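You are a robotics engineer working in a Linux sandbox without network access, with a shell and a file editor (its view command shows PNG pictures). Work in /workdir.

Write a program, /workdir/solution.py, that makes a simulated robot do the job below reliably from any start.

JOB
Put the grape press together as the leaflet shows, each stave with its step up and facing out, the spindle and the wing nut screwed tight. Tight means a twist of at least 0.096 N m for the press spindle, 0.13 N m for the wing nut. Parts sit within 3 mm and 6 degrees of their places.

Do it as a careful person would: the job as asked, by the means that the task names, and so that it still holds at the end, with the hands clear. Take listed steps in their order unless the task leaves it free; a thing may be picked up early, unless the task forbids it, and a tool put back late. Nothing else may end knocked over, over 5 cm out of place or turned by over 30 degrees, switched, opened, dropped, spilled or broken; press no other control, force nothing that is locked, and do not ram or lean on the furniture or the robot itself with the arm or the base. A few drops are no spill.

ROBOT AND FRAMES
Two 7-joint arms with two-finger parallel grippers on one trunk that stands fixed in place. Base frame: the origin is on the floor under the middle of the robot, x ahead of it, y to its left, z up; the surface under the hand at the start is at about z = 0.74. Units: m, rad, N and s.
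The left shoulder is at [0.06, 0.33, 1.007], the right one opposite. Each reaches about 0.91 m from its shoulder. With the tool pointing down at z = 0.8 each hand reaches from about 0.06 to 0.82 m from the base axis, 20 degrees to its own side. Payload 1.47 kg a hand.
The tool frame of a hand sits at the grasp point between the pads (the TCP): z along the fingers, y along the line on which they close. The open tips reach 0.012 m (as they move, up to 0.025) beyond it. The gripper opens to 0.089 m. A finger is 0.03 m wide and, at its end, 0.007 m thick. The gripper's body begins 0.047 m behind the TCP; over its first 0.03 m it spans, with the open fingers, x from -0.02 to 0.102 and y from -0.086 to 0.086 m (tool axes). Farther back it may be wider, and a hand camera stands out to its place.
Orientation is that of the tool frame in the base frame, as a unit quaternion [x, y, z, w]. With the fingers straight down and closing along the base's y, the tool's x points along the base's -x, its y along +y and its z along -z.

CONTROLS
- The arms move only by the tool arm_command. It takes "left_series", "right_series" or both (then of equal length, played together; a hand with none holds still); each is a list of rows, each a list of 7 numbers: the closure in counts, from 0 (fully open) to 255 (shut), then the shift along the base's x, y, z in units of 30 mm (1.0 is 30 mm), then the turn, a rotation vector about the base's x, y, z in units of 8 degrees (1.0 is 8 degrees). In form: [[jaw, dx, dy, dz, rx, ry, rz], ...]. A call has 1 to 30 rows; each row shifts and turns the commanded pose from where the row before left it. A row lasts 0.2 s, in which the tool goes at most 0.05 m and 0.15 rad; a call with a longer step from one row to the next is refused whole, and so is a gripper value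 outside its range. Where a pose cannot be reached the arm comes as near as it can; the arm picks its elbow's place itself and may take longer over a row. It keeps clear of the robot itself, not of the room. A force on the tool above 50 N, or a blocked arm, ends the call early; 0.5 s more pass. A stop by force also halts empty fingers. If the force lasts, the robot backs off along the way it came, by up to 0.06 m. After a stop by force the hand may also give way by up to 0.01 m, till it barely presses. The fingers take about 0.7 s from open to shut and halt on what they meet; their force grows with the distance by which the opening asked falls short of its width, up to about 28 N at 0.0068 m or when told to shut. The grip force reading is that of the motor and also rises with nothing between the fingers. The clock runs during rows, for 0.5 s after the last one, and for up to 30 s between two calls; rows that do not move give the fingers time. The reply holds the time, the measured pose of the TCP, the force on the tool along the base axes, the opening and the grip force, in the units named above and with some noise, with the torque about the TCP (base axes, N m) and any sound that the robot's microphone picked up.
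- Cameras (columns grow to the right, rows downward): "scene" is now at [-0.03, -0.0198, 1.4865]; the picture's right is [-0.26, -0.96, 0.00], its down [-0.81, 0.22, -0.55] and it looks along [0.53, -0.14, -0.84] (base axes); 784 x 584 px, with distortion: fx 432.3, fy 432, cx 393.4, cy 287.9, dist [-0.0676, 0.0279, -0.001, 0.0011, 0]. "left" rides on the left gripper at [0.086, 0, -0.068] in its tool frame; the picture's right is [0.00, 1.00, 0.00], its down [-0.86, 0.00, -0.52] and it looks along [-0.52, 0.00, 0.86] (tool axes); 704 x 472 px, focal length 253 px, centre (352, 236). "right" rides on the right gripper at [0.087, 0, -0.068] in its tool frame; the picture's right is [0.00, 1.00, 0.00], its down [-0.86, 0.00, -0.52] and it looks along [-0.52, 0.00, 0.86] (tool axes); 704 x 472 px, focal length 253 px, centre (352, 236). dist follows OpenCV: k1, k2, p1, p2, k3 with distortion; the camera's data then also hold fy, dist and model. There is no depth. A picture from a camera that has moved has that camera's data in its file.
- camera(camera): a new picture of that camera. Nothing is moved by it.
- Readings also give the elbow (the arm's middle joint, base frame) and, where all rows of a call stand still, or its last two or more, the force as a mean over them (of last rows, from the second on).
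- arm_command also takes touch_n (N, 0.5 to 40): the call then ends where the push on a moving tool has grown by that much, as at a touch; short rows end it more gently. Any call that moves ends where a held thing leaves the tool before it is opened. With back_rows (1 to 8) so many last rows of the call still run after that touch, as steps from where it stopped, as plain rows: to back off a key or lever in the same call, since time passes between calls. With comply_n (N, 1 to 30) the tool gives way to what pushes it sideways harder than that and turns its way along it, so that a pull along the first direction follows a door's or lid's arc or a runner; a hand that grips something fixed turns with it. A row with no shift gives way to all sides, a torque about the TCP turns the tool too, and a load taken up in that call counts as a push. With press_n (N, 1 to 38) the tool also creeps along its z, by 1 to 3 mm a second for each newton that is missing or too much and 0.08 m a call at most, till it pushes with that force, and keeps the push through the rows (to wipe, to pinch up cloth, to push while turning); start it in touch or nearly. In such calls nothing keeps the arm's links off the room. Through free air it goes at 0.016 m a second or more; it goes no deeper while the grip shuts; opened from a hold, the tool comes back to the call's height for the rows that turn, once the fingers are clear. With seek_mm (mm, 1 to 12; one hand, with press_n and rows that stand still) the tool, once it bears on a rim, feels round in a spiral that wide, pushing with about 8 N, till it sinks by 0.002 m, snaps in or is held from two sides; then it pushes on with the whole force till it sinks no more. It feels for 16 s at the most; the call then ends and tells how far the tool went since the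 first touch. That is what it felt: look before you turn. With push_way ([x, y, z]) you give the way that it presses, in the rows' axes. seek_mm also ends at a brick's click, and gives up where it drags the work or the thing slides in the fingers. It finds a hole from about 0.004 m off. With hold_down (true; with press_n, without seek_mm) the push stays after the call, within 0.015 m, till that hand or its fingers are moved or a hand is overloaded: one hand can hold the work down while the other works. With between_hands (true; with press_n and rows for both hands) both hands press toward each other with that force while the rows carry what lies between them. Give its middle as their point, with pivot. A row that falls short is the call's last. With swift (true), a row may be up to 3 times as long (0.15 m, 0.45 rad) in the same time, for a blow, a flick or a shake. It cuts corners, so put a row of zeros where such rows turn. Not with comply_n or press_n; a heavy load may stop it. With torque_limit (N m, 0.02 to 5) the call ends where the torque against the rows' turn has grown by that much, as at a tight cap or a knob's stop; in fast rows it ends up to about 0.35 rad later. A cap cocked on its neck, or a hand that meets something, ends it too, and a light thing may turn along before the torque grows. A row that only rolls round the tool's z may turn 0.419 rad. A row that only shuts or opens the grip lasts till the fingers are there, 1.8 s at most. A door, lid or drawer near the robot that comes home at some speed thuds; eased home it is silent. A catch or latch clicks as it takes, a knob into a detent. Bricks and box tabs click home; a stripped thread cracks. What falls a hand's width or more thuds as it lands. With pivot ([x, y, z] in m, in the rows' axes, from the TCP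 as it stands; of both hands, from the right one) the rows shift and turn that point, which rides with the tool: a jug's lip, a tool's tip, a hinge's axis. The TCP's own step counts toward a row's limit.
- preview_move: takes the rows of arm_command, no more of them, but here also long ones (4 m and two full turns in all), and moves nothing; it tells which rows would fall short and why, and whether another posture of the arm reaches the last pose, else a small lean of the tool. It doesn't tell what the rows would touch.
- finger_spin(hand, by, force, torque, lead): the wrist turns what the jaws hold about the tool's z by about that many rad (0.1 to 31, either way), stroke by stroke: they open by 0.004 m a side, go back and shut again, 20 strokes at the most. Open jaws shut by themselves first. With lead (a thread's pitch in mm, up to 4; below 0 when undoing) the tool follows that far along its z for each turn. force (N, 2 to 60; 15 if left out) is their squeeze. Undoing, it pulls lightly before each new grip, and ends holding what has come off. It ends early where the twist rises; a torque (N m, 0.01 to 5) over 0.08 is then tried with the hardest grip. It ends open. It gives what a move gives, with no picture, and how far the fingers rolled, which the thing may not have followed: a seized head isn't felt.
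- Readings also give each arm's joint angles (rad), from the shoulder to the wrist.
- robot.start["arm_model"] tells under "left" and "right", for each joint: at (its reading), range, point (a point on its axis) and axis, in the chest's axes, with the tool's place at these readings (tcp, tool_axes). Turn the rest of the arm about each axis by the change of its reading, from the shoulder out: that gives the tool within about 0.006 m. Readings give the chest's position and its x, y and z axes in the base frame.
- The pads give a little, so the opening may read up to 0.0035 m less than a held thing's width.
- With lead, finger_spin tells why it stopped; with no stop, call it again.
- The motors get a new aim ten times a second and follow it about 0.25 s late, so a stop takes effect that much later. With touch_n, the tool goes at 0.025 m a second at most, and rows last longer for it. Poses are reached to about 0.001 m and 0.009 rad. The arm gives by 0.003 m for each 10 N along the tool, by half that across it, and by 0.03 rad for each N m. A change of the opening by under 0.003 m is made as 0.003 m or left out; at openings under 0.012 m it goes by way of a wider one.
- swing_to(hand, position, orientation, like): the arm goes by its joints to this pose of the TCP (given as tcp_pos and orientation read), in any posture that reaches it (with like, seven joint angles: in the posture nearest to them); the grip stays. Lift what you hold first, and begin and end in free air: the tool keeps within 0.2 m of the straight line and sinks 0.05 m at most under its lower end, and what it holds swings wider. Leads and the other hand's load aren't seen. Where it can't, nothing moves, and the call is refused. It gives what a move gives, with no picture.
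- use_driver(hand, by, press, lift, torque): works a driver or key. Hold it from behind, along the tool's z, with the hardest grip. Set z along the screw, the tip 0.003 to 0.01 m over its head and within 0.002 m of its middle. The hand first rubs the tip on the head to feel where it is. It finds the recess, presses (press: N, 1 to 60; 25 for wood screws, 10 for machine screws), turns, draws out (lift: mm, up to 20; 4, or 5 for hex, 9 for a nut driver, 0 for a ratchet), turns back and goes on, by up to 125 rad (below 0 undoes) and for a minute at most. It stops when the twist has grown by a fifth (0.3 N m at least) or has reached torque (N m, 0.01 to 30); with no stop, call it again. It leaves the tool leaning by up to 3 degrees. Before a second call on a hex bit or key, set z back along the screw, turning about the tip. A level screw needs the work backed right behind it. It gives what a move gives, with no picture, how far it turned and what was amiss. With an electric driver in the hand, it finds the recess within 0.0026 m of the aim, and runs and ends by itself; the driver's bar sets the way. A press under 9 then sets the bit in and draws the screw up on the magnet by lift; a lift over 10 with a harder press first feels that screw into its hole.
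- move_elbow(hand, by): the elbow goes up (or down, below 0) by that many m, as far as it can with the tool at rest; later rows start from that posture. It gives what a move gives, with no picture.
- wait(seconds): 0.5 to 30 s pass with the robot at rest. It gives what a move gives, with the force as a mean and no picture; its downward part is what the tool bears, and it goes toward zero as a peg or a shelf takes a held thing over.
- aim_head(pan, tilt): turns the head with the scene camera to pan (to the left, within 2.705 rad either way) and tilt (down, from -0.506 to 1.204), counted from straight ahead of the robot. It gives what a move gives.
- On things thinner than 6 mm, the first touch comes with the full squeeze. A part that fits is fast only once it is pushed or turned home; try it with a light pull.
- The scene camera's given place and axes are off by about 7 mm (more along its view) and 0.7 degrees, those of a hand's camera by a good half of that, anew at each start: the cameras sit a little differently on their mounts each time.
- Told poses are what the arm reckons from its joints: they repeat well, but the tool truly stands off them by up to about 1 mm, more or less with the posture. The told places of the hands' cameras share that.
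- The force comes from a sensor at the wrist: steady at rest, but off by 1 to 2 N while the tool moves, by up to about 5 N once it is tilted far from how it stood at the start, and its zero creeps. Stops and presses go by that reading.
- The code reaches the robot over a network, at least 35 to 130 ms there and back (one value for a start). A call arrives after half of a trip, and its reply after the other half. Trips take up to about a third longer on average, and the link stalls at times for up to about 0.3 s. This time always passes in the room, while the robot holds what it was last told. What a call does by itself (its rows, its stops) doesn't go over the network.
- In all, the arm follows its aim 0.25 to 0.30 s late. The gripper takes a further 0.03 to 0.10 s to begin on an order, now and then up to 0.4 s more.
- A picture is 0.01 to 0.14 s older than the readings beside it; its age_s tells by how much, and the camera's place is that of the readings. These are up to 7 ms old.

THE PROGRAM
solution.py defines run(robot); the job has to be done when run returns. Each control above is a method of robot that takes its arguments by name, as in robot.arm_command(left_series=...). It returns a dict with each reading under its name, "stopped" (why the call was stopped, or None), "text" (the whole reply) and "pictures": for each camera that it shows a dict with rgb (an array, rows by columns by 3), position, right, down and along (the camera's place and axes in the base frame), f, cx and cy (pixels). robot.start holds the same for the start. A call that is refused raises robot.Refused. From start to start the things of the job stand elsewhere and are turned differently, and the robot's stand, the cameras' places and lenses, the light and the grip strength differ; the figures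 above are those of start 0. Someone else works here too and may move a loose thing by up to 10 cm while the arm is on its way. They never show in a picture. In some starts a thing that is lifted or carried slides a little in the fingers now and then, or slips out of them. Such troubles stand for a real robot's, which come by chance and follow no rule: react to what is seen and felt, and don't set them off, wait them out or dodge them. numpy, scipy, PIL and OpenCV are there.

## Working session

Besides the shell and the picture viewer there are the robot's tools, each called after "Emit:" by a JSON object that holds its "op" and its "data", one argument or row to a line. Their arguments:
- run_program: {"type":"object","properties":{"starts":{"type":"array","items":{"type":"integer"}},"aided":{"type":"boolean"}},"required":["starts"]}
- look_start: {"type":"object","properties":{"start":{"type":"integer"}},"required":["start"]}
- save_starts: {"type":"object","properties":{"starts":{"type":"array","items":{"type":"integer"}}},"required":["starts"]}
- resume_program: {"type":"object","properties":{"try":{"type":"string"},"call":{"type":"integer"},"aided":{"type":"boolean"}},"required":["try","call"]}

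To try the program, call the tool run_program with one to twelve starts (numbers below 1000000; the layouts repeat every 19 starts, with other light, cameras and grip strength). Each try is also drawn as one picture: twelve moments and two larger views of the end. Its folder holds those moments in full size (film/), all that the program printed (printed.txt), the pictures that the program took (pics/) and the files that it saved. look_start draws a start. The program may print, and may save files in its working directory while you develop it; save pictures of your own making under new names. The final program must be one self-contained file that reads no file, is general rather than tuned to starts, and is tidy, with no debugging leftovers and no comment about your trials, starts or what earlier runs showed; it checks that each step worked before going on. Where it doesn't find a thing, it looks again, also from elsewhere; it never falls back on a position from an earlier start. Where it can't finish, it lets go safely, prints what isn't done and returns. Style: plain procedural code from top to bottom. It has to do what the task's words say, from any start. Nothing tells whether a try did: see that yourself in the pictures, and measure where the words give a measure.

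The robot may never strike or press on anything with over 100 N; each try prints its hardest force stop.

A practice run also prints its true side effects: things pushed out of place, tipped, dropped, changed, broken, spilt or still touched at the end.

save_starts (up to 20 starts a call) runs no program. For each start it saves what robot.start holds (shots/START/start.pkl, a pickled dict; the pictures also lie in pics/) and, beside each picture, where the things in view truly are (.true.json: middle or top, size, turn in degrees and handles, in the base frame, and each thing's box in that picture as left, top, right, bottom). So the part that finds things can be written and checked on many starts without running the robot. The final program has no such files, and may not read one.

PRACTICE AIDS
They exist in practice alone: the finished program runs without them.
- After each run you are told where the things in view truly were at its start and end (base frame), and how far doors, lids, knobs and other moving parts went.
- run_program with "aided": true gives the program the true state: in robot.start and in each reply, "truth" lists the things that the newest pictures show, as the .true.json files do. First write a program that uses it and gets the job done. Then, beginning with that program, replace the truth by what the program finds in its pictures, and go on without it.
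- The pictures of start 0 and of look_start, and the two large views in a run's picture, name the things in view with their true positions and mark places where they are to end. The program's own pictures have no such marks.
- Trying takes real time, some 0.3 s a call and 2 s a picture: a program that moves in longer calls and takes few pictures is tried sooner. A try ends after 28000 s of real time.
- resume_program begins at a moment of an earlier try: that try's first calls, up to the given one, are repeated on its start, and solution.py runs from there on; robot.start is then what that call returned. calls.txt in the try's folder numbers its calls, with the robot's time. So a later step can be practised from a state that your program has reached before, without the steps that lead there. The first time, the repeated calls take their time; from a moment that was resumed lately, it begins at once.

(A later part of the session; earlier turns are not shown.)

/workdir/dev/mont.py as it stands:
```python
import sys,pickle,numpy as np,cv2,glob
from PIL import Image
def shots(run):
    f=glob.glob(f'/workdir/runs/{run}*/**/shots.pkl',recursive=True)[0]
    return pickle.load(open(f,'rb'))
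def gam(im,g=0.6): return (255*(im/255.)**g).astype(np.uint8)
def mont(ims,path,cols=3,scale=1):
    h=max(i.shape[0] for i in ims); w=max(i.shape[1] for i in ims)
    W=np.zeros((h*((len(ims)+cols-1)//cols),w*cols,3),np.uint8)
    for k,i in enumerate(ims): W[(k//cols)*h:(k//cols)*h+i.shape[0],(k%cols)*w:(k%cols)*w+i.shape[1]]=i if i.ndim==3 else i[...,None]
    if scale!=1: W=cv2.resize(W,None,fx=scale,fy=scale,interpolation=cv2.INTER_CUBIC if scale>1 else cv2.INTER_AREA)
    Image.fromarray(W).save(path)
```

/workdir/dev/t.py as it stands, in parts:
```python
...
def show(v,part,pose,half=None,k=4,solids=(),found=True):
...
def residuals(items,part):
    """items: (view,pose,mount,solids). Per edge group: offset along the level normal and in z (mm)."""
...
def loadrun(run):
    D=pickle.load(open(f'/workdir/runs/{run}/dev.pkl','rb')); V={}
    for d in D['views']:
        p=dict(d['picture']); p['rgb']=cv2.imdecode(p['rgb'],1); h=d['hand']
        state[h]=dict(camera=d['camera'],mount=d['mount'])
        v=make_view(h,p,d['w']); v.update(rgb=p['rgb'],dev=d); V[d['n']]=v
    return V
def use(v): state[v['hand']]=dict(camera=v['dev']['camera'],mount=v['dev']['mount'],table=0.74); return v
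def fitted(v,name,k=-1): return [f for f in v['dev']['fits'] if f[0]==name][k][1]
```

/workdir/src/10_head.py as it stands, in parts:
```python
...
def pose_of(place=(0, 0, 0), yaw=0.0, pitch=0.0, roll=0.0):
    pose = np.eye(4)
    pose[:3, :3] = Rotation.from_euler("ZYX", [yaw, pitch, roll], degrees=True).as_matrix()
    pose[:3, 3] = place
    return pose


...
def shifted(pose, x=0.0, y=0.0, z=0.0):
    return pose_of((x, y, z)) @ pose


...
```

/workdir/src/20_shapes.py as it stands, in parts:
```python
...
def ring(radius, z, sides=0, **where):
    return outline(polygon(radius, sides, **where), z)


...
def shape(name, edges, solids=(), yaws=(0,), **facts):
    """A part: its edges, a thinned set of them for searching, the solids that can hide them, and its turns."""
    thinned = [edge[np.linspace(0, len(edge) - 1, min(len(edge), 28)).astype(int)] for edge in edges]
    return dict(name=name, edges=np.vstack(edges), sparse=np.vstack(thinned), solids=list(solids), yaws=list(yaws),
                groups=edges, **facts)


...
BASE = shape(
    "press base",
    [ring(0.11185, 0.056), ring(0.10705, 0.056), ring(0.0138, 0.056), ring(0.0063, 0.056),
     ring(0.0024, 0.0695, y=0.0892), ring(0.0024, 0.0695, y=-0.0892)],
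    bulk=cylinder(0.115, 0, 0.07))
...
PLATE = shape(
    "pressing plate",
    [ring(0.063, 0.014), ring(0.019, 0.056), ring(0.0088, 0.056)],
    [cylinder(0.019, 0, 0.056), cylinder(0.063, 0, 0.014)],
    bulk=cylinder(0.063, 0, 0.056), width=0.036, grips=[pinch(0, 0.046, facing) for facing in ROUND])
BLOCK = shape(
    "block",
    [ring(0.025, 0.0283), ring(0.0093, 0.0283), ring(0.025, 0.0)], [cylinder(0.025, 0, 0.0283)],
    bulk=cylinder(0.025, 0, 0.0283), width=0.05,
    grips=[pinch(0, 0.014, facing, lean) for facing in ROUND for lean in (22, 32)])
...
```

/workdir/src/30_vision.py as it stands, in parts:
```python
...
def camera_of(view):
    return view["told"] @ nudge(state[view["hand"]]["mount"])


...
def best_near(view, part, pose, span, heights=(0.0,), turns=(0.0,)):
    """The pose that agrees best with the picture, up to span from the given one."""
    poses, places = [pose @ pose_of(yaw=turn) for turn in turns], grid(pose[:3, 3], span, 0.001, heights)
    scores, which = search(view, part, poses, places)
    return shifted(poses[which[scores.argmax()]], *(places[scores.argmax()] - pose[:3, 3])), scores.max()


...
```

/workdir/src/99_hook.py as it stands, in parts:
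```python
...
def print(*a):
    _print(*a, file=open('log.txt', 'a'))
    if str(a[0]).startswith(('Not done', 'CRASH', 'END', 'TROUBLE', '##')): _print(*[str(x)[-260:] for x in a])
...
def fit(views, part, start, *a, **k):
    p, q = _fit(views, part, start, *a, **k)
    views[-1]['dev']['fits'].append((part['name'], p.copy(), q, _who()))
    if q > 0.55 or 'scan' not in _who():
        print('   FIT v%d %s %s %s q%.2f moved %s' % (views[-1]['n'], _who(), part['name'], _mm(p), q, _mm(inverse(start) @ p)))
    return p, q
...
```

```bash
cd /workdir && sed -n '/STEP the spindle/,/STEP the pressing/p' runs/019_start0/log.txt | grep -v set_jaws | cut -c1-200;  sed -n '/STEP the pressing/,/c528/p' runs/019_start0/log.txt | cut -c1-200 | grep -v -E "travel|grasp"
```

```text
STEP the spindle call 421 cpu 33
 c422 777 r travel/swing [540.3 -614.5 966.5|94.9 t0.1] F[-0.2, 0.0, -0.6] T[0.0, -0.02, -0.01] w14.1 
   FIT v424 sight/refit spindle's stand [540.7 -615.3 739.8|20.3 t0.0] q0.96 moved [0.3 -0.6 0.0|0.2 t0.0]
 c425 780 r fetch/grasp [540.9 -614.9 931.9|95.4 t0.3] F[-0.1, 0.1, -0.7] T[-0.02, -0.01, -0.01] w35.9 
 c426 782 r fetch/grasp [541.1 -615.2 902.0|95.4 t0.3] F[0.0, 0.0, -0.6] T[0.01, 0.02, -0.01] w35.9 
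 c427 784 r fetch/grasp [540.7 -615.1 891.8|95.4 t0.1] F[0.0, -0.3, -0.5] T[0.04, 0.01, 0.0] w35.9 
 c429 788 r grasp/rise [540.9 -615.5 921.9|95.4 t0.3] F[0.1, 0.0, -2.5] T[0.0, 0.03, -0.01] w15.5 
 c430 790 r bring/travel [541.2 -615.2 1064.3|95.4 t0.1] F[0.3, 0.0, -2.8] T[0.0, 0.05, -0.01] w15.5 
 c431 791 r travel/swing [512.1 -189.4 1064.7|165.4 t0.0] F[-0.1, -0.2, -2.6] T[0.02, -0.01, -0.02] w15.5 
 c432 794 r bring/travel [512.3 -190.2 971.3|165.3 t0.0] F[0.2, -0.5, -2.7] T[0.07, 0.03, -0.01] w15.5 
   FIT v433 bring/in_hand spindle [514.1 -192.6 824.4|90.7 t0.2] q0.60 moved [-0.2 0.4 0.3|0.4 t0.1]
  HELD spindle [-2.2 -1.6 -1.7|0.4 t0.1]
   FIT v433 see_press/refit press base [512.8 -190.7 739.9|0.4 t0.0] q0.90 moved [-0.5 -0.3 0.2|0.1 t0.0]
 c434 796 r put_spindle/screw_on [511.6 -188.9 946.8|164.8 t0.0] F[0.1, 0.0, -2.6] T[0.0, 0.03, 0.0] w15.5 
 c435 798 r put_spindle/screw_on [511.7 -190.2 941.4|164.7 t0.1] F[1.7, -2.2, -3.4] T[0.02, -0.05, -0.02] w15.5 ['stopped in row 7 (right hand): TOUCH']
 c436 802 r put_spindle/screw_on [512.2 -190.0 940.6|-15.3 t0.5] F[5.4, -4.0, -4.4] T[-0.03, -0.14, 0.0] w15.5 
 c438 807 r put_spindle/screw_on [510.1 -187.7 940.6|164.7 t0.4] F[0.0, -0.2, -0.9] T[0.04, 0.01, -0.02] w88.8 
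 c440 814 r put_spindle/screw_on [514.5 -191.1 939.7|-15.9 t0.5] F[6.1, -6.0, -0.6] T[-0.01, -0.19, 0.01] w15.5 
 c442 818 r put_spindle/screw_on [511.0 -186.0 939.3|165.2 t0.3] F[0.0, 0.3, -0.7] T[-0.05, 0.0, 0.0] w88.4 
 c444 824 r put_spindle/screw_on [513.9 -190.4 938.4|-15.6 t0.4] F[2.0, -8.8, -0.7] T[0.03, -0.04, 0.01] w15.5 
 c446 829 r put_spindle/screw_on [512.3 -185.2 938.5|164.9 t0.3] F[0.1, -0.3, -0.8] T[0.05, 0.03, -0.01] w88.8 
 c448 834 r put_spindle/screw_on [512.9 -190.2 937.0|-15.6 t0.3] F[0.6, -9.8, -0.1] T[0.02, -0.02, 0.0] w15.5 
 c450 839 r put_spindle/screw_on [511.5 -184.6 937.2|164.9 t0.3] F[0.2, -0.3, -0.9] T[0.04, 0.04, -0.01] w88.8 
 c452 845 r put_spindle/screw_on [513.9 -190.4 935.8|-15.6 t0.6] F[5.2, -10.6, -0.6] T[-0.13, -0.2, 0.0] w15.5 
 c454 850 r put_spindle/screw_on [511.2 -182.8 936.2|164.9 t0.3] F[0.0, -0.4, -0.9] T[0.07, 0.01, -0.01] w88.8 
 c456 856 r put_spindle/screw_on [514.2 -190.4 934.6|-15.4 t0.5] F[1.5, -13.3, 0.2] T[-0.15, 0.04, 0.01] w15.5 
 c458 861 r put_spindle/screw_on [512.6 -181.5 934.4|164.8 t0.2] F[0.4, -0.4, -1.2] T[0.06, 0.06, -0.01] w88.4 
 c460 867 r put_spindle/screw_on [513.3 -190.3 933.3|-15.7 t0.7] F[1.5, -15.0, -0.8] T[-0.09, 0.06, 0.01] w15.5 
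 c462 872 r put_spindle/screw_on [512.3 -180.1 934.5|164.9 t0.3] F[0.1, 0.0, -0.8] T[0.0, 0.02, 0.0] w88.8 
 c464 878 r put_spindle/screw_on [513.5 -190.1 933.2|-15.6 t0.6] F[-0.4, -15.2, 0.7] T[-0.12, 0.05, 0.03] w15.5 
 c466 883 r put_spindle/screw_on [512.7 -180.3 933.3|165.1 t0.3] F[0.2, -0.3, -0.6] T[0.05, 0.04, -0.01] w88.8 
 c468 890 r put_spindle/screw_on [513.7 -190.0 931.8|-15.8 t0.7] F[-0.5, -15.9, 1.5] T[-0.13, 0.03, 0.04] w15.5 
 c470 894 r put_spindle/screw_on [512.0 -179.3 932.2|164.9 t0.3] F[0.0, -0.1, -0.8] T[0.01, 0.01, 0.0] w88.4 
 c472 898 r put_spindle/screw_on [513.1 -187.2 931.3|70.2 t0.7] F[0.3, 0.6, -1.0] T[0.04, -0.03, -0.07] w15.5 ['stopped in row 8 (right hand): the torque grew by the amount asked; the commanded pose i
 c473 900 r put_spindle/screw_on [513.2 -187.2 931.3|66.6 t0.7] F[0.0, -0.2, -0.6] T[0.05, -0.05, 0.13] w15.5 
 c474 901 r put_spindle/screw_on [513.4 -187.3 931.3|62.5 t0.7] F[0.0, -0.3, -0.8] T[0.01, -0.04, 0.16] w15.5 
 c475 902 r put_spindle/screw_on [513.4 -187.4 931.2|58.6 t0.6] F[2.5, -0.7, -0.9] T[0.04, -0.01, 0.18] w15.5 
 c476 904 r put_spindle/screw_on [513.6 -187.6 931.2|54.6 t0.6] F[2.6, -0.9, -0.8] T[0.05, -0.01, 0.2] w15.5 
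 c478 907 r let_go/rise [513.1 -187.3 956.2|54.1 t0.7] F[0.1, -0.1, -0.9] T[0.0, 0.03, -0.01] w26.0 
STEP the pressing plate call 478 cpu 33
STEP the pressing plate call 478 cpu 33
 c482 914 r sight/set_jaws [381.8 -384.3 885.2|88.7 t0.2] F[0.4, -0.3, -0.8] T[0.04, 0.06, -0.01] w56.1 
   FIT v483 sight/refit pressing plate [381.9 -384.0 739.6|0.3 t0.0] q0.85 moved [0.1 -0.5 -0.1|1.5 t0.0]
   FIT v492 bring/in_hand pressing plate [513.5 -190.9 955.8|75.4 t0.1] q0.90 moved [-0.2 -0.1 0.3|-0.0 t0.1]
  HELD pressing plate [0.0 -1.1 -0.7|-0.0 t0.1]
   FIT v492 see_press/refit press base [512.7 -190.4 740.1|1.5 t0.0] q0.91 moved [-0.0 0.3 0.4|1.1 t0.0]
 c493 931 r put_on/set_in [512.4 -190.1 1005.9|166.4 t0.3] F[0.5, -0.2, -2.2] T[0.02, 0.07, 0.0] w38.0 
 c494 935 r put_on/set_in [512.5 -190.3 990.9|166.4 t0.3] F[0.0, 0.0, -2.3] T[0.0, 0.01, 0.0] w38.0 
 c495 942 r put_on/set_in [512.1 -189.6 881.9|166.4 t0.3] F[-0.1, -0.2, -2.5] T[0.03, -0.01, 0.0] w38.0 
  SET pressing plate right calls 3 off [ 0.   0.6 -1.3]
 c496 943 r let_go/set_jaws [512.1 -189.6 881.5|166.4 t0.3] F[0.2, -0.1, -1.2] T[0.01, 0.04, -0.01] w46.4 
 c497 945 r let_go/rise [512.4 -189.7 906.5|166.4 t0.3] F[-0.3, -0.1, -0.9] T[0.01, -0.03, -0.01] w46.4 
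 c498 946 r put_on/confirm [512.7 -189.6 956.8|166.4 t0.3] F[0.0, -0.1, -1.1] T[0.01, 0.01, -0.01] w46.4 
   FIT v499 put_on/confirm pressing plate [514.3 -190.2 793.1|76.5 t0.6] q0.82 moved [0.3 -0.4 -1.0|-0.0 t0.6]
STEP the first block call 499 cpu 34
 c504 958 l sight/set_jaws [578.0 341.3 849.6|-0.1 t31.9] F[0.1, -1.0, 0.0] T[0.14, 0.02, 0.07] w69.9 
   FIT v505 sight/refit block [591.4 341.0 741.5|0.1 t0.0] q0.92 moved [-0.1 0.1 -0.2|0.1 t0.0]
   FIT v514 bring/in_hand block [515.2 -187.8 957.3|-58.3 t0.6] q0.87 moved [-0.0 0.1 0.6|0.0 t0.8]
  HELD block [-0.6 -0.8 0.6|0.0 t0.8]
   FIT v514 see_press/refit press base [510.6 -185.2 741.7|1.5 t0.0] q0.73 moved [-1.1 1.2 0.1|-0.0 t0.0]
 c515 976 l put_on/set_in [505.4 -175.3 968.4|-58.2 t32.4] F[0.2, -0.8, -0.5] T[0.11, 0.04, 0.04] w52.1 
 c516 979 l put_on/set_in [505.6 -174.8 960.2|-58.1 t32.6] F[0.0, -1.1, 0.3] T[0.12, 0.01, 0.06] w52.1 ['stopped in row 14 (left hand): TOUCH']
 c517 981 l put_on/set_in [508.0 -174.5 968.2|-58.1 t32.6] F[0.0, -1.2, -0.6] T[0.15, 0.0, 0.06] w52.1 
 c518 982 l put_on/set_in [508.2 -174.8 965.3|-58.1 t32.6] F[0.0, -1.2, -0.4] T[0.16, 0.0, 0.06] w52.1 
 c519 985 l put_on/set_in [507.7 -174.6 960.2|-58.1 t32.6] F[0.2, -0.9, 0.5] T[0.12, 0.05, 0.03] w52.1 ['stopped in row 10 (left hand): TOUCH']
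 c520 986 l put_on/set_in [506.8 -173.0 967.9|-58.1 t32.6] F[0.4, -1.1, -0.4] T[0.14, 0.07, 0.02] w52.1 
 c521 988 l put_on/set_in [506.8 -173.1 964.7|-58.1 t32.6] F[0.1, -1.2, -0.4] T[0.17, 0.03, 0.06] w52.1 
 c522 991 l put_on/set_in [507.1 -173.4 960.1|-58.0 t33.0] F[0.2, -1.0, 0.5] T[0.11, 0.02, 0.04] w52.1 ['stopped in row 10 (left hand): TOUCH']
 c523 992 l put_on/set_in [504.8 -172.6 968.3|-57.8 t32.6] F[0.0, -0.8, -0.5] T[0.1, 0.02, 0.02] w52.1 
 c524 993 l put_on/set_in [504.9 -172.7 965.0|-57.8 t32.6] F[0.4, -0.8, -0.7] T[0.1, 0.06, 0.01] w52.1 
 c525 996 l put_on/set_in [505.0 -172.8 960.2|-58.0 t32.9] F[0.0, -0.9, 0.7] T[0.11, 0.0, 0.05] w52.1 ['stopped in row 11 (left hand): TOUCH']
 c526 998 l put_on/set_in [503.9 -174.5 968.2|-58.0 t32.9] F[0.0, -0.9, -0.4] T[0.13, 0.02, 0.05] w52.1 
 c527 999 l put_on/set_in [503.9 -174.7 964.6|-58.0 t32.9] F[0.1, -1.1, -0.5] T[0.14, 0.01, 0.05] w52.1 
 c528 1002 l put_on/set_in [504.2 -174.6 960.0|-58.0 t33.2] F[0.6, -1.3, 0.5] T[0.14, 0.01, 0.04] w52.1 ['stopped in row 10 (left hand): TOUCH']
```

```bash
cd /workdir && sed -n '/c556/,/c590/p' runs/019_start0/log.txt | cut -c1-200 | grep -v -E "fetch/grasp"; grep -E "FIT" runs/019_start9/log.txt | grep -v calibrate | cut -c1-160 | head -30
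```

```text
 c556 1052 l put_on/set_in [501.8 -176.8 968.4|-58.1 t32.4] F[0.1, -1.2, -0.5] T[0.16, 0.02, 0.05] w52.1 
 c557 1054 l put_on/set_in [501.9 -176.8 965.2|-58.1 t32.4] F[0.2, -1.0, -0.4] T[0.14, 0.03, 0.03] w52.1 
 c558 1056 l put_on/set_in [502.1 -177.3 960.0|-58.1 t32.4] F[-0.5, -0.7, 0.6] T[0.11, -0.04, 0.07] w52.1 ['stopped in row 10 (left hand): TOUCH']
 c559 1058 l put_on/set_in [503.9 -178.5 967.9|-58.1 t32.4] F[0.3, -1.2, -0.6] T[0.15, 0.04, 0.03] w52.1 
 c560 1059 l put_on/set_in [503.8 -178.3 964.6|-58.1 t32.4] F[0.2, -1.2, -0.2] T[0.18, 0.04, 0.05] w52.1 
 c561 1062 l put_on/set_in [504.2 -179.1 952.8|-58.0 t32.6] F[2.3, -2.9, -1.3] T[0.11, 0.0, 0.05] w52.1 ['stopped in row 14 (left hand): TOUCH']
 c562 1066 l put_on/set_in [505.0 -179.4 915.1|-58.0 t32.6] F[0.8, -1.8, -1.2] T[0.14, -0.02, 0.08] w52.1 ['stopped in row 18 (left hand): TOUCH']
  SET block left calls 48 off [-0.5 -4.6 29.4]
 c563 1068 l let_go/set_jaws [504.4 -179.2 916.0|-58.0 t32.6] F[-0.2, -1.0, -0.2] T[0.13, -0.02, 0.06] w60.1 
 c564 1069 l let_go/rise [504.4 -179.0 941.2|-58.0 t32.6] F[-0.1, -1.1, 0.0] T[0.15, -0.01, 0.07] w60.1 
 c565 1071 l put_on/confirm [505.1 -179.6 992.7|-57.5 t32.8] F[0.2, -1.3, 0.0] T[0.17, 0.02, 0.05] w60.1 
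   FIT v566 put_on/confirm block [512.9 -189.3 861.8|-58.5 t1.0] q0.97 moved [1.1 -0.3 0.1|-0.0 t1.0]
TROUBLE c566 the block isn't seen in its seat
STEP the first block call 566 cpu 34
 c567 1073 l travel/swing [440.8 225.6 977.8|-59.8 t22.1] F[0.3, -1.4, -0.2] T[0.19, 0.05, 0.03] w60.1 
 c568 1076 l sight/travel [440.8 225.5 852.3|-59.8 t22.0] F[-0.1, -1.4, 0.0] T[0.2, -0.01, 0.05] w60.1 
 c569 1077 l sight/set_jaws [440.8 225.5 852.3|-59.8 t22.2] F[0.1, -1.3, 0.2] T[0.2, 0.02, 0.04] w69.9 
   FIT v570 sight/refit block [445.5 217.5 741.8|0.0 t0.0] q0.85 moved [0.4 -0.3 0.1|0.0 t0.0]
 c574 1084 l grasp/set_jaws [440.8 224.7 777.5|-59.8 t22.1] F[-0.1, -1.2, 0.4] T[0.21, 0.01, 0.05] w48.1 
 c575 1086 l grasp/rise [441.2 225.2 807.3|-59.8 t22.0] F[0.0, -1.3, -0.3] T[0.2, 0.02, 0.05] w48.1 
 c576 1089 l bring/travel [441.2 225.2 993.6|-59.8 t22.0] F[0.3, -1.2, -0.4] T[0.18, 0.05, 0.03] w48.1 
 c577 1091 l travel/swing [506.5 -177.7 993.9|-58.8 t22.1] F[-0.1, -1.2, -0.2] T[0.19, 0.01, 0.05] w48.1 
   FIT v579 bring/in_hand block [512.7 -186.1 959.8|1.2 t0.2] q0.79 moved [0.3 0.1 0.8|-0.0 t0.2]
  HELD block [0.3 -1.9 1.8|-0.0 t0.2]
   FIT v579 see_press/refit press base [512.8 -189.7 741.8|2.2 t0.0] q0.90 moved [-0.8 0.6 0.2|0.7 t0.0]
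 c580 1096 l put_on/set_in [507.6 -180.8 970.0|-57.8 t22.0] F[0.1, -1.0, -0.2] T[0.17, 0.03, 0.03] w48.1 
 c581 1100 l put_on/set_in [507.1 -180.7 954.5|-57.9 t22.0] F[-0.2, -1.5, 0.1] T[0.17, 0.01, 0.05] w48.1 
 c582 1105 l put_on/set_in [507.3 -180.6 917.6|-57.8 t22.1] F[-0.1, -1.7, 0.9] T[0.18, 0.06, 0.04] w48.1 ['stopped in row 18 (left hand): TOUCH']
  SET block left calls 3 off [-0.7 -0.2 29.8]
 c583 1106 l let_go/set_jaws [507.4 -180.6 917.6|-57.8 t22.1] F[0.0, -1.1, 0.3] T[0.17, 0.02, 0.04] w60.5 
 c584 1108 l let_go/rise [507.6 -180.3 942.6|-57.8 t22.1] F[0.0, -1.2, 0.3] T[0.17, 0.02, 0.04] w60.5 
 c585 1109 l put_on/confirm [507.1 -179.9 992.6|-57.8 t22.1] F[0.2, -1.2, 0.3] T[0.18, 0.06, 0.03] w60.5 
   FIT v586 put_on/confirm block [512.2 -186.5 877.7|2.2 t2.2] q0.89 moved [0.4 0.2 11.9|0.0 t2.2]
TROUBLE c586 the block isn't seen in its seat
STEP the first block call 586 cpu 35
 c587 1111 l travel/swing [372.9 170.7 1052.0|0.2 t24.8] F[-0.1, -0.8, -0.3] T[0.12, -0.05, 0.06] w60.5 
 c590 1114 l travel/swing [553.1 110.6 1052.3|0.1 t25.0] F[-0.5, -1.4, -0.3] T[0.19, -0.08, 0.08] w60.5 
   FIT v4 get_ready/find_base press base [464.6 -41.7 743.9|-0.2 t0.3] q0.99 moved [-1.4 1.3 -4.1|-0.2 t0.3]
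   FIT v60 scan/refit top hoop [437.8 184.2 740.7|-0.1 t0.0] q0.84 moved [-0.2 -0.1 0.2|-0.1 t0.0]
   FIT v60 scan/refit block [261.7 257.1 740.6|-0.0 t0.0] q0.81 moved [0.8 0.8 0.0|-0.0 t0.0]
   FIT v60 scan/refit block [319.6 344.1 740.5|-0.0 t0.0] q0.80 moved [-0.3 -0.2 -0.0|-0.0 t0.0]
   FIT v60 scan/refit block [319.6 344.1 740.5|-0.0 t0.0] q0.80 moved [-0.3 -0.2 -0.0|-0.0 t0.0]
   FIT v63 scan/refit stave rack [624.4 256.3 740.4|169.7 t0.0] q0.88 moved [-0.1 0.2 -0.2|-0.3 t0.0]
   FIT v63 scan/refit stave rack [633.3 305.5 740.4|169.7 t0.0] q0.72 moved [0.0 0.0 -0.2|-0.3 t0.0]
   FIT v63 scan/refit stave rack [615.5 207.1 740.4|169.7 t0.0] q0.73 moved [0.8 0.5 -0.1|-0.3 t0.0]
   FIT v67 scan/refit pocket hoop [485.4 -300.6 740.5|1.4 t0.0] q0.91 moved [0.1 0.8 -0.3|0.4 t0.0]
   FIT v67 scan/refit pressing plate [310.6 -250.5 740.7|1.0 t0.0] q0.89 moved [0.3 -0.1 -0.1|1.0 t0.0]
   FIT v67 scan/refit drain disc [302.4 -403.2 740.7|-3.4 t0.0] q0.89 moved [0.2 0.1 -0.0|-3.4 t0.0]
   FIT v67 scan/refit spindle's stand [430.6 -507.3 740.9|-26.0 t0.0] q0.98 moved [0.3 0.2 0.2|0.0 t0.0]
   FIT v67 scan/refit wing nut [338.8 -15.5 740.8|54.2 t0.0] q0.59 moved [0.2 -0.5 0.0|-1.8 t0.0]
   FIT v70 scan/refit wing nut [249.7 98.4 740.8|80.3 t0.0] q0.99 moved [-0.1 0.1 -0.0|0.3 t0.0]
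```

```bash
cd /workdir && cat > dev/t12.py <<'EOF'
exec(open('/workdir/dev/t.py').read())
V=loadrun('019_start0')
ims=[]
for n,name,part in ((514,'press base',BASE),(566,'block',BLOCK),(586,'block',BLOCK),(499,'pressing plate',PLATE)):
    v=use(V[n]); ims.append(show(v,part,fitted(v,name),half=None if part is not BLOCK else 70,k=640))
ims=[cv2.resize(i,(640,640)) for i in ims]
cv2.imwrite('/tmp/a.png',np.vstack([np.hstack(ims[:2]),np.hstack(ims[2:])])[...,::-1])
EOF
python3 dev/t12.py
```

```text
(no output)
```

View /tmp/a.png

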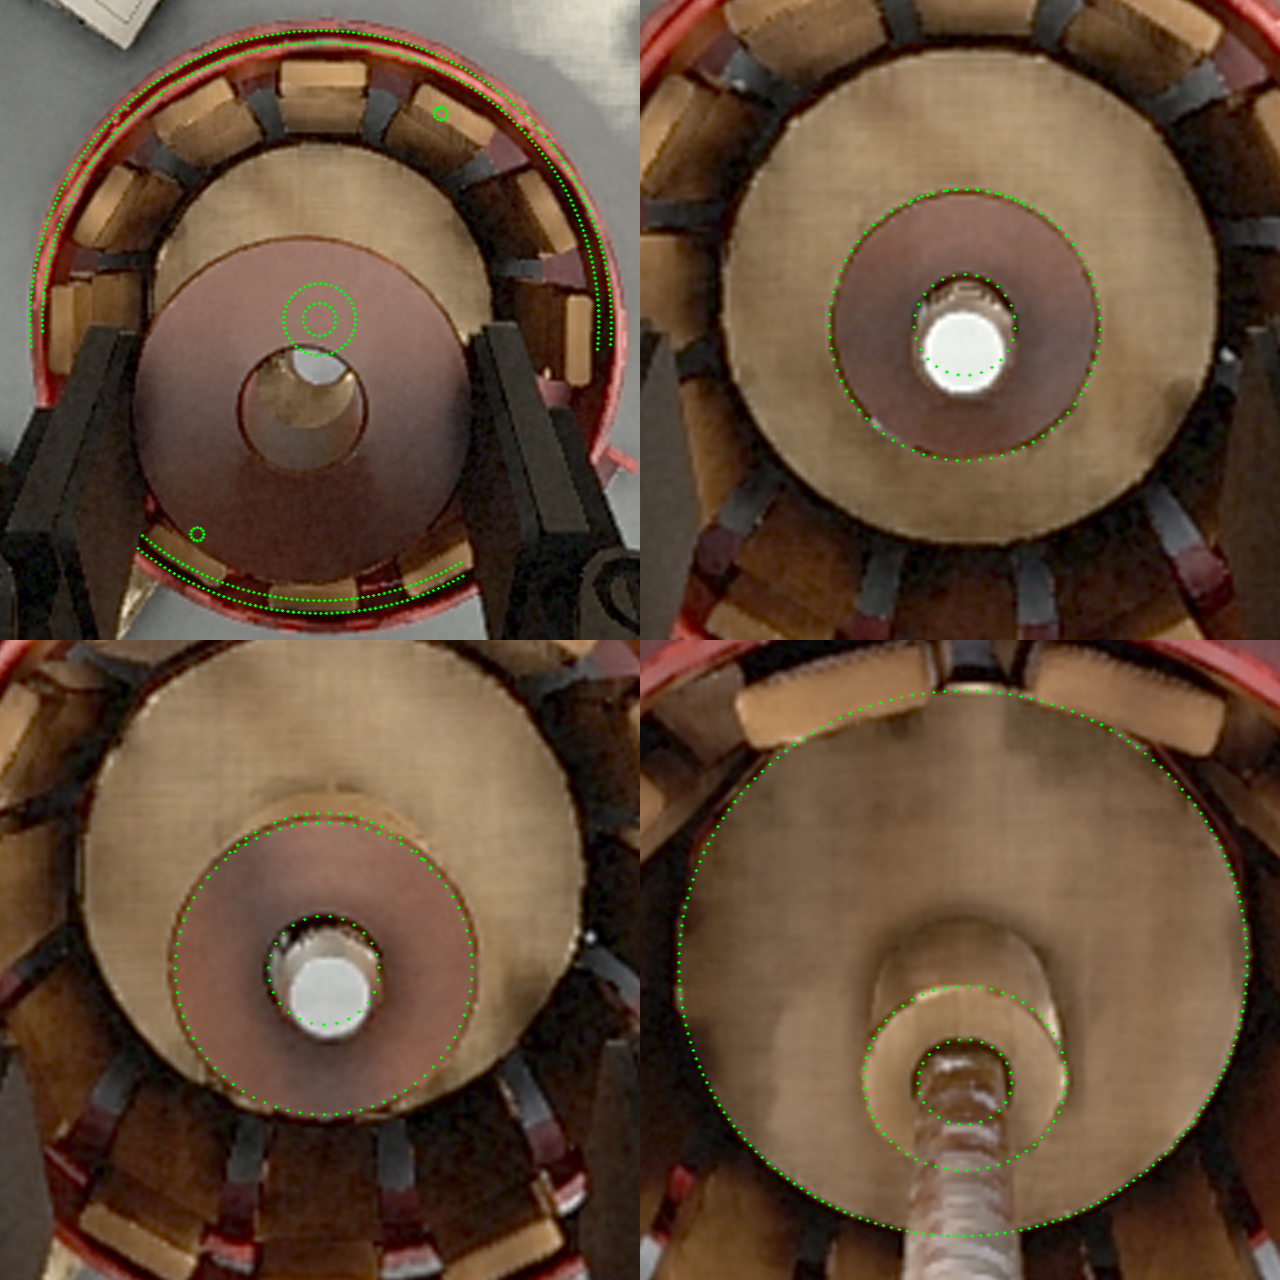

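```bash
cd /workdir && cat > dev/t12.py <<'EOF'
exec(open('/workdir/dev/t.py').read())
V=loadrun('019_start0')
for n in (505,514,566,570,579,586):
    v=use(V[n]); p=fitted(v,'block')
    if n==586: p=shifted(p,z=.004)
    p,q=fit([v],BLOCK,p,[.005,.005,.01,.01,.01,1e-4]); print(n,p[:3,3]*1e3,q, 'cam',camera_of(v)[:3,3]*1e3)
    residuals([(v,p,v['dev']['mount'],())],BLOCK)
for n in (566,586,514,579):
    v=use(V[n]); P=shape('p',[ring(.063,.014)])
    p=best_near(v,P,pose_of((.5128,-.1897,.7977)),.004)[0]
    p,q=fit([v],P,p,[.005,.005,.01,1e-4,1e-4,1e-4]); print(n,'plate',p[:3,3]*1e3,q)
ims=[show(use(V[n]),BLOCK,fitted(V[n],'block'),k=600) for n in (505,570)]
cv2.imwrite('/tmp/a.png',np.hstack([cv2.resize(i,(600,600)) for i in ims])[...,::-1])
EOF
python3 dev/t12.py
```

```text
505 [591.56 340.93 740.97] 0.9285714285714286 cam [614.37 340.12 960.9 ]
0 p0 [24.91  2.09 28.3 ] out,z [-0.03  0.13] n 75 vis 75 close 0.92 mad 0.12
1 p0 [ 9.05  2.14 28.3 ] out,z [0.06 0.87] n 27 vis 27 close 0.93 mad 0.36
2 p0 [24.91  2.09  0.  ] out,z [0.16 0.06] n 10 vis 10 close 1.00 mad 0.18
514 [ 515.17 -187.73  957.33] 0.88 cam [ 525.22 -209.23 1100.69]
0 p0 [24.91  2.09 28.3 ] out,z [0.01 0.03] n 72 vis 73 close 0.81 mad 0.26
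1 p0 [ 9.05  2.14 28.3 ] out,z [-0.12  0.16] n 27 vis 27 close 0.89 mad 0.28
2 none
566 [ 512.98 -189.29  861.91] 0.9217391304347826 cam [ 522.31 -208.78 1104.38]
0 p0 [24.91  2.09 28.3 ] out,z [-0.02  0.15] n 75 vis 75 close 0.99 mad 0.13
1 p0 [ 9.05  2.14 28.3 ] out,z [0.04 0.1 ] n 27 vis 27 close 0.67 mad 0.62
2 p0 [24.91  2.09  0.  ] out,z [0.05 0.04] n 13 vis 13 close 1.00 mad 0.09
570 [445.72 217.12 742.5 ] 0.912 cam [466.34 178.26 955.91]
0 p0 [24.91  2.09 28.3 ] out,z [-0.07  0.26] n 75 vis 75 close 0.87 mad 0.26
1 p0 [ 9.05  2.14 28.3 ] out,z [0.12 0.76] n 27 vis 27 close 0.96 mad 0.19
2 p0 [24.91  2.09  0.  ] out,z [ 0.01 -0.59] n 23 vis 23 close 0.83 mad 0.27
579 [ 512.65 -186.06  959.84] 0.7837837837837838 cam [ 532.87 -224.57 1097.31]
0 p0 [24.91  2.09 28.3 ] out,z [ 0.01 -0.03] n 60 vis 63 close 0.79 mad 0.12
1 p0 [ 9.05  2.14 28.3 ] out,z [-0.24 -0.6 ] n 27 vis 27 close 0.56 mad 0.32
2 p0 [24.91  2.09  0.  ] out,z [0.09 1.12] n 21 vis 21 close 0.95 mad 0.11
586 [ 513.06 -187.91  887.04] 0.6974789915966386 cam [ 534.7  -226.19 1096.22]
0 p0 [24.91  2.09 28.3 ] out,z [ 0.07 -0.41] n 75 vis 75 close 0.79 mad 0.20
1 p0 [ 9.05  2.14 28.3 ] out,z [-0.17 -0.52] n 27 vis 27 close 0.56 mad 0.57
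2 p0 [24.91  2.09  0.  ] out,z [-0.79  0.37] n 17 vis 17 close 0.29 mad 0.29
566 plate [ 511.69 -188.45  794.39] 0.9894179894179894
586 plate [ 511.68 -188.48  794.7 ] 0.9523809523809523
514 plate [ 511.96 -188.38  794.03] 0.6219512195121951
579 plate [ 511.72 -188.22  794.78] 0.7845303867403315
```

View /tmp/a.png

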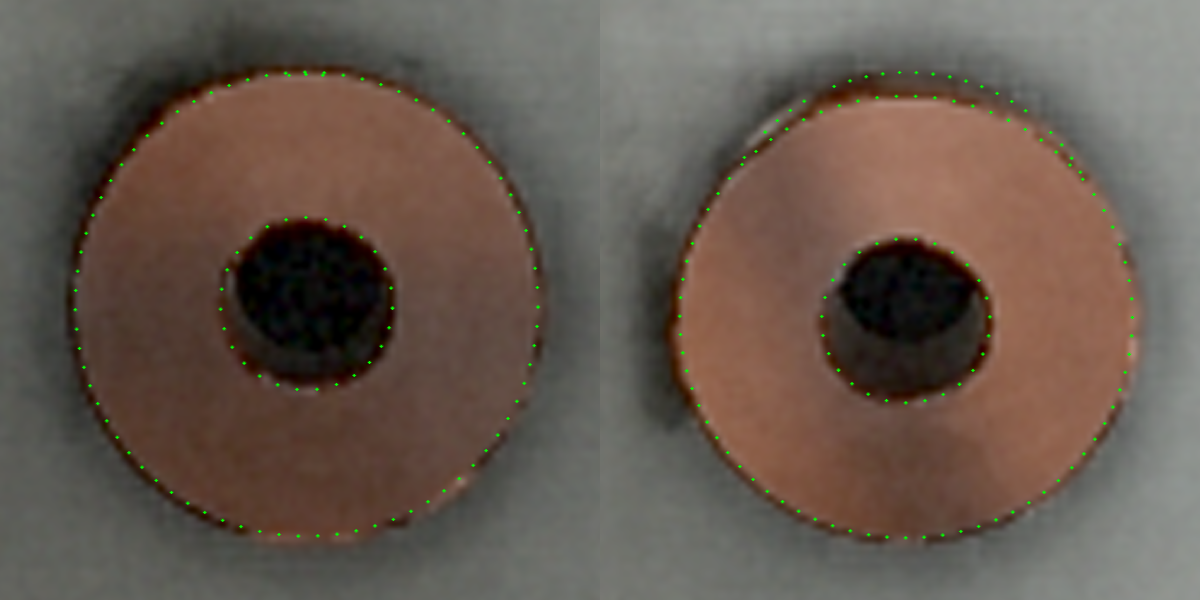

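```bash
cd /workdir && sed -n '/STEP the seven/,/c160/p' runs/019_start0/log.txt | cut -c1-170 | grep -v -E "travel|set_jaws" | head -60
```

```text
STEP the seven back staves call 105 cpu 26
   FIT v110 sight/refit stave rack [565.5 101.3 739.4|177.9 t0.0] q0.92 moved [-0.0 -0.2 -0.3|-0.0 t0.0]
 c111 190 r take_stave/grasp [530.8 -22.6 874.4|-92.1 t0.1] F[-0.1, 0.3, 0.0] T[-0.05, -0.01, 0.01] w26.5 
 c112 192 r take_stave/grasp [530.9 -22.6 844.6|-92.1 t0.1] F[0.0, -0.1, -0.1] T[0.02, -0.01, 0.0] w26.5 
 c113 194 r take_stave/grasp [531.4 -22.4 834.7|-92.1 t0.1] F[-0.2, 0.2, 0.0] T[-0.04, -0.03, 0.02] w26.5 
 c115 197 r grasp/rise [530.8 -22.6 864.5|-92.1 t0.1] F[-0.2, 0.0, -0.3] T[0.0, -0.03, 0.0] w12.0 
   FIT v119 see_pockets/refit pocket hoop [512.1 -190.1 779.3|-0.1 t0.0] q0.93 moved [-0.2 -0.2 -0.4|-0.1 t0.0]
 c120 207 r stand_stave/set_in [511.5 -263.9 899.8|-0.1 t0.2] F[-0.4, 0.0, -0.4] T[0.0, -0.06, 0.01] w12.0 
 c121 210 r stand_stave/set_in [511.5 -264.0 889.5|-0.1 t0.2] F[-0.4, 0.1, -0.7] T[-0.02, -0.05, 0.01] w12.0 ['stopped in row 14 (right hand): TOUCH']
 c122 212 r stand_stave/set_in [512.7 -264.1 898.0|-0.1 t0.2] F[-0.4, -0.1, -0.2] T[0.0, -0.05, 0.0] w12.0 
 c123 213 r stand_stave/set_in [513.1 -264.1 895.1|-0.1 t0.2] F[-0.2, 0.0, -0.4] T[0.0, -0.03, 0.01] w12.0 
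 c124 216 r stand_stave/set_in [512.9 -264.3 890.6|-0.1 t0.3] F[-0.2, 0.1, 0.4] T[-0.04, -0.05, 0.0] w12.0 ['stopped in row 8 (right hand): TOUCH']
 c125 217 r stand_stave/set_in [512.5 -263.1 898.6|-0.1 t0.2] F[-0.3, -0.3, -0.3] T[0.04, -0.04, 0.0] w12.0 
 c126 218 r stand_stave/set_in [512.4 -263.2 895.4|-0.1 t0.2] F[0.0, -0.1, -0.1] T[0.01, 0.0, 0.0] w12.0 
 c127 221 r stand_stave/set_in [512.3 -263.0 889.7|-0.1 t0.2] F[-0.2, -0.3, 0.3] T[0.0, 0.01, 0.01] w12.0 ['stopped in row 9 (right hand): TOUCH']
 c128 222 r stand_stave/set_in [511.6 -262.8 897.9|-0.1 t0.2] F[0.0, -0.4, -0.4] T[0.05, 0.0, 0.0] w12.0 
 c129 224 r stand_stave/set_in [511.4 -263.0 895.2|-0.1 t0.2] F[0.1, -0.4, -0.4] T[0.05, 0.02, 0.01] w12.0 
 c130 227 r stand_stave/set_in [511.3 -263.2 883.3|-0.1 t0.2] F[-0.3, -0.1, -0.2] T[0.01, -0.04, 0.01] w12.0 
 c131 230 r stand_stave/set_in [511.3 -263.2 868.8|-0.1 t0.2] F[-0.6, -0.2, 0.5] T[0.0, -0.04, 0.0] w12.0 ['stopped in row 13 (right hand): TOUCH']
  SET stave right calls 12 off [-0.5  0.9 -0.4]
 c133 233 r let_go/rise [511.3 -263.3 893.8|-0.1 t0.2] F[-0.1, 0.0, 0.0] T[-0.01, -0.01, 0.0] w22.1 
 c134 235 r stand_stave/rise [511.6 -263.4 944.1|-0.1 t0.2] F[-0.2, 0.1, -0.3] T[-0.01, -0.02, 0.0] w22.1 
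   FIT v135 stand_stave/refit stave [513.3 -263.8 779.5|-88.2 t0.0] q0.78 moved [0.6 0.3 0.2|1.9 t0.0]
   FIT v139 sight/refit stave rack [565.8 101.0 739.6|177.9 t0.0] q0.92 moved [-0.3 0.3 -0.1|0.0 t0.0]
 c140 243 r take_stave/grasp [533.4 27.1 875.2|-91.9 t0.3] F[-0.4, -0.2, -0.1] T[0.02, -0.05, 0.01] w26.0 
 c141 245 r take_stave/grasp [533.2 27.4 844.9|-91.9 t0.3] F[0.2, 0.1, -0.1] T[-0.03, 0.02, 0.01] w26.0 
 c142 247 r take_stave/grasp [533.5 27.3 834.4|-91.9 t0.2] F[-0.2, 0.0, -0.3] T[-0.01, -0.02, 0.0] w26.0 
 c144 250 r grasp/rise [533.4 27.4 864.9|-91.9 t0.2] F[-0.1, 0.3, -0.5] T[-0.05, -0.01, 0.0] w12.0 
   FIT v148 see_pockets/refit pocket hoop [512.5 -190.3 779.4|0.2 t0.0] q0.95 moved [-0.6 -0.2 -0.3|0.3 t0.0]
 c149 261 r stand_stave/set_in [549.7 -254.1 899.1|30.4 t0.1] F[0.0, -0.1, -0.5] T[0.01, 0.0, 0.01] w12.0 
 c150 265 r stand_stave/set_in [549.7 -254.0 884.4|30.3 t0.1] F[0.0, 0.1, -0.6] T[-0.03, 0.01, 0.0] w12.0 
 c151 268 r stand_stave/set_in [549.8 -254.0 869.3|30.4 t0.1] F[-0.2, 0.1, 0.2] T[-0.02, -0.04, 0.01] w12.0 ['stopped in row 13 (right hand): TOUCH']
  SET stave right calls 3 off [0.3 0.4 0.5]
 c153 271 r let_go/rise [550.2 -254.2 894.4|30.3 t0.1] F[0.1, 0.0, -0.4] T[0.0, 0.02, 0.0] w22.1 
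 c154 273 r stand_stave/rise [549.6 -254.3 944.8|30.3 t0.1] F[0.2, 0.3, 0.1] T[-0.05, 0.02, 0.0] w22.1 
   FIT v155 stand_stave/refit stave [550.8 -254.2 779.5|-59.2 t0.0] q0.92 moved [-0.0 0.2 0.1|0.6 t0.0]
   FIT v159 sight/refit stave rack [565.9 101.1 739.4|177.9 t0.0] q0.91 moved [-0.1 -0.2 -0.4|0.0 t0.0]
 c160 281 r take_stave/grasp [591.3 -24.9 875.1|-92.1 t0.2] F[-0.3, 0.0, -0.3] T[-0.01, -0.04, 0.0] w26.0 
```

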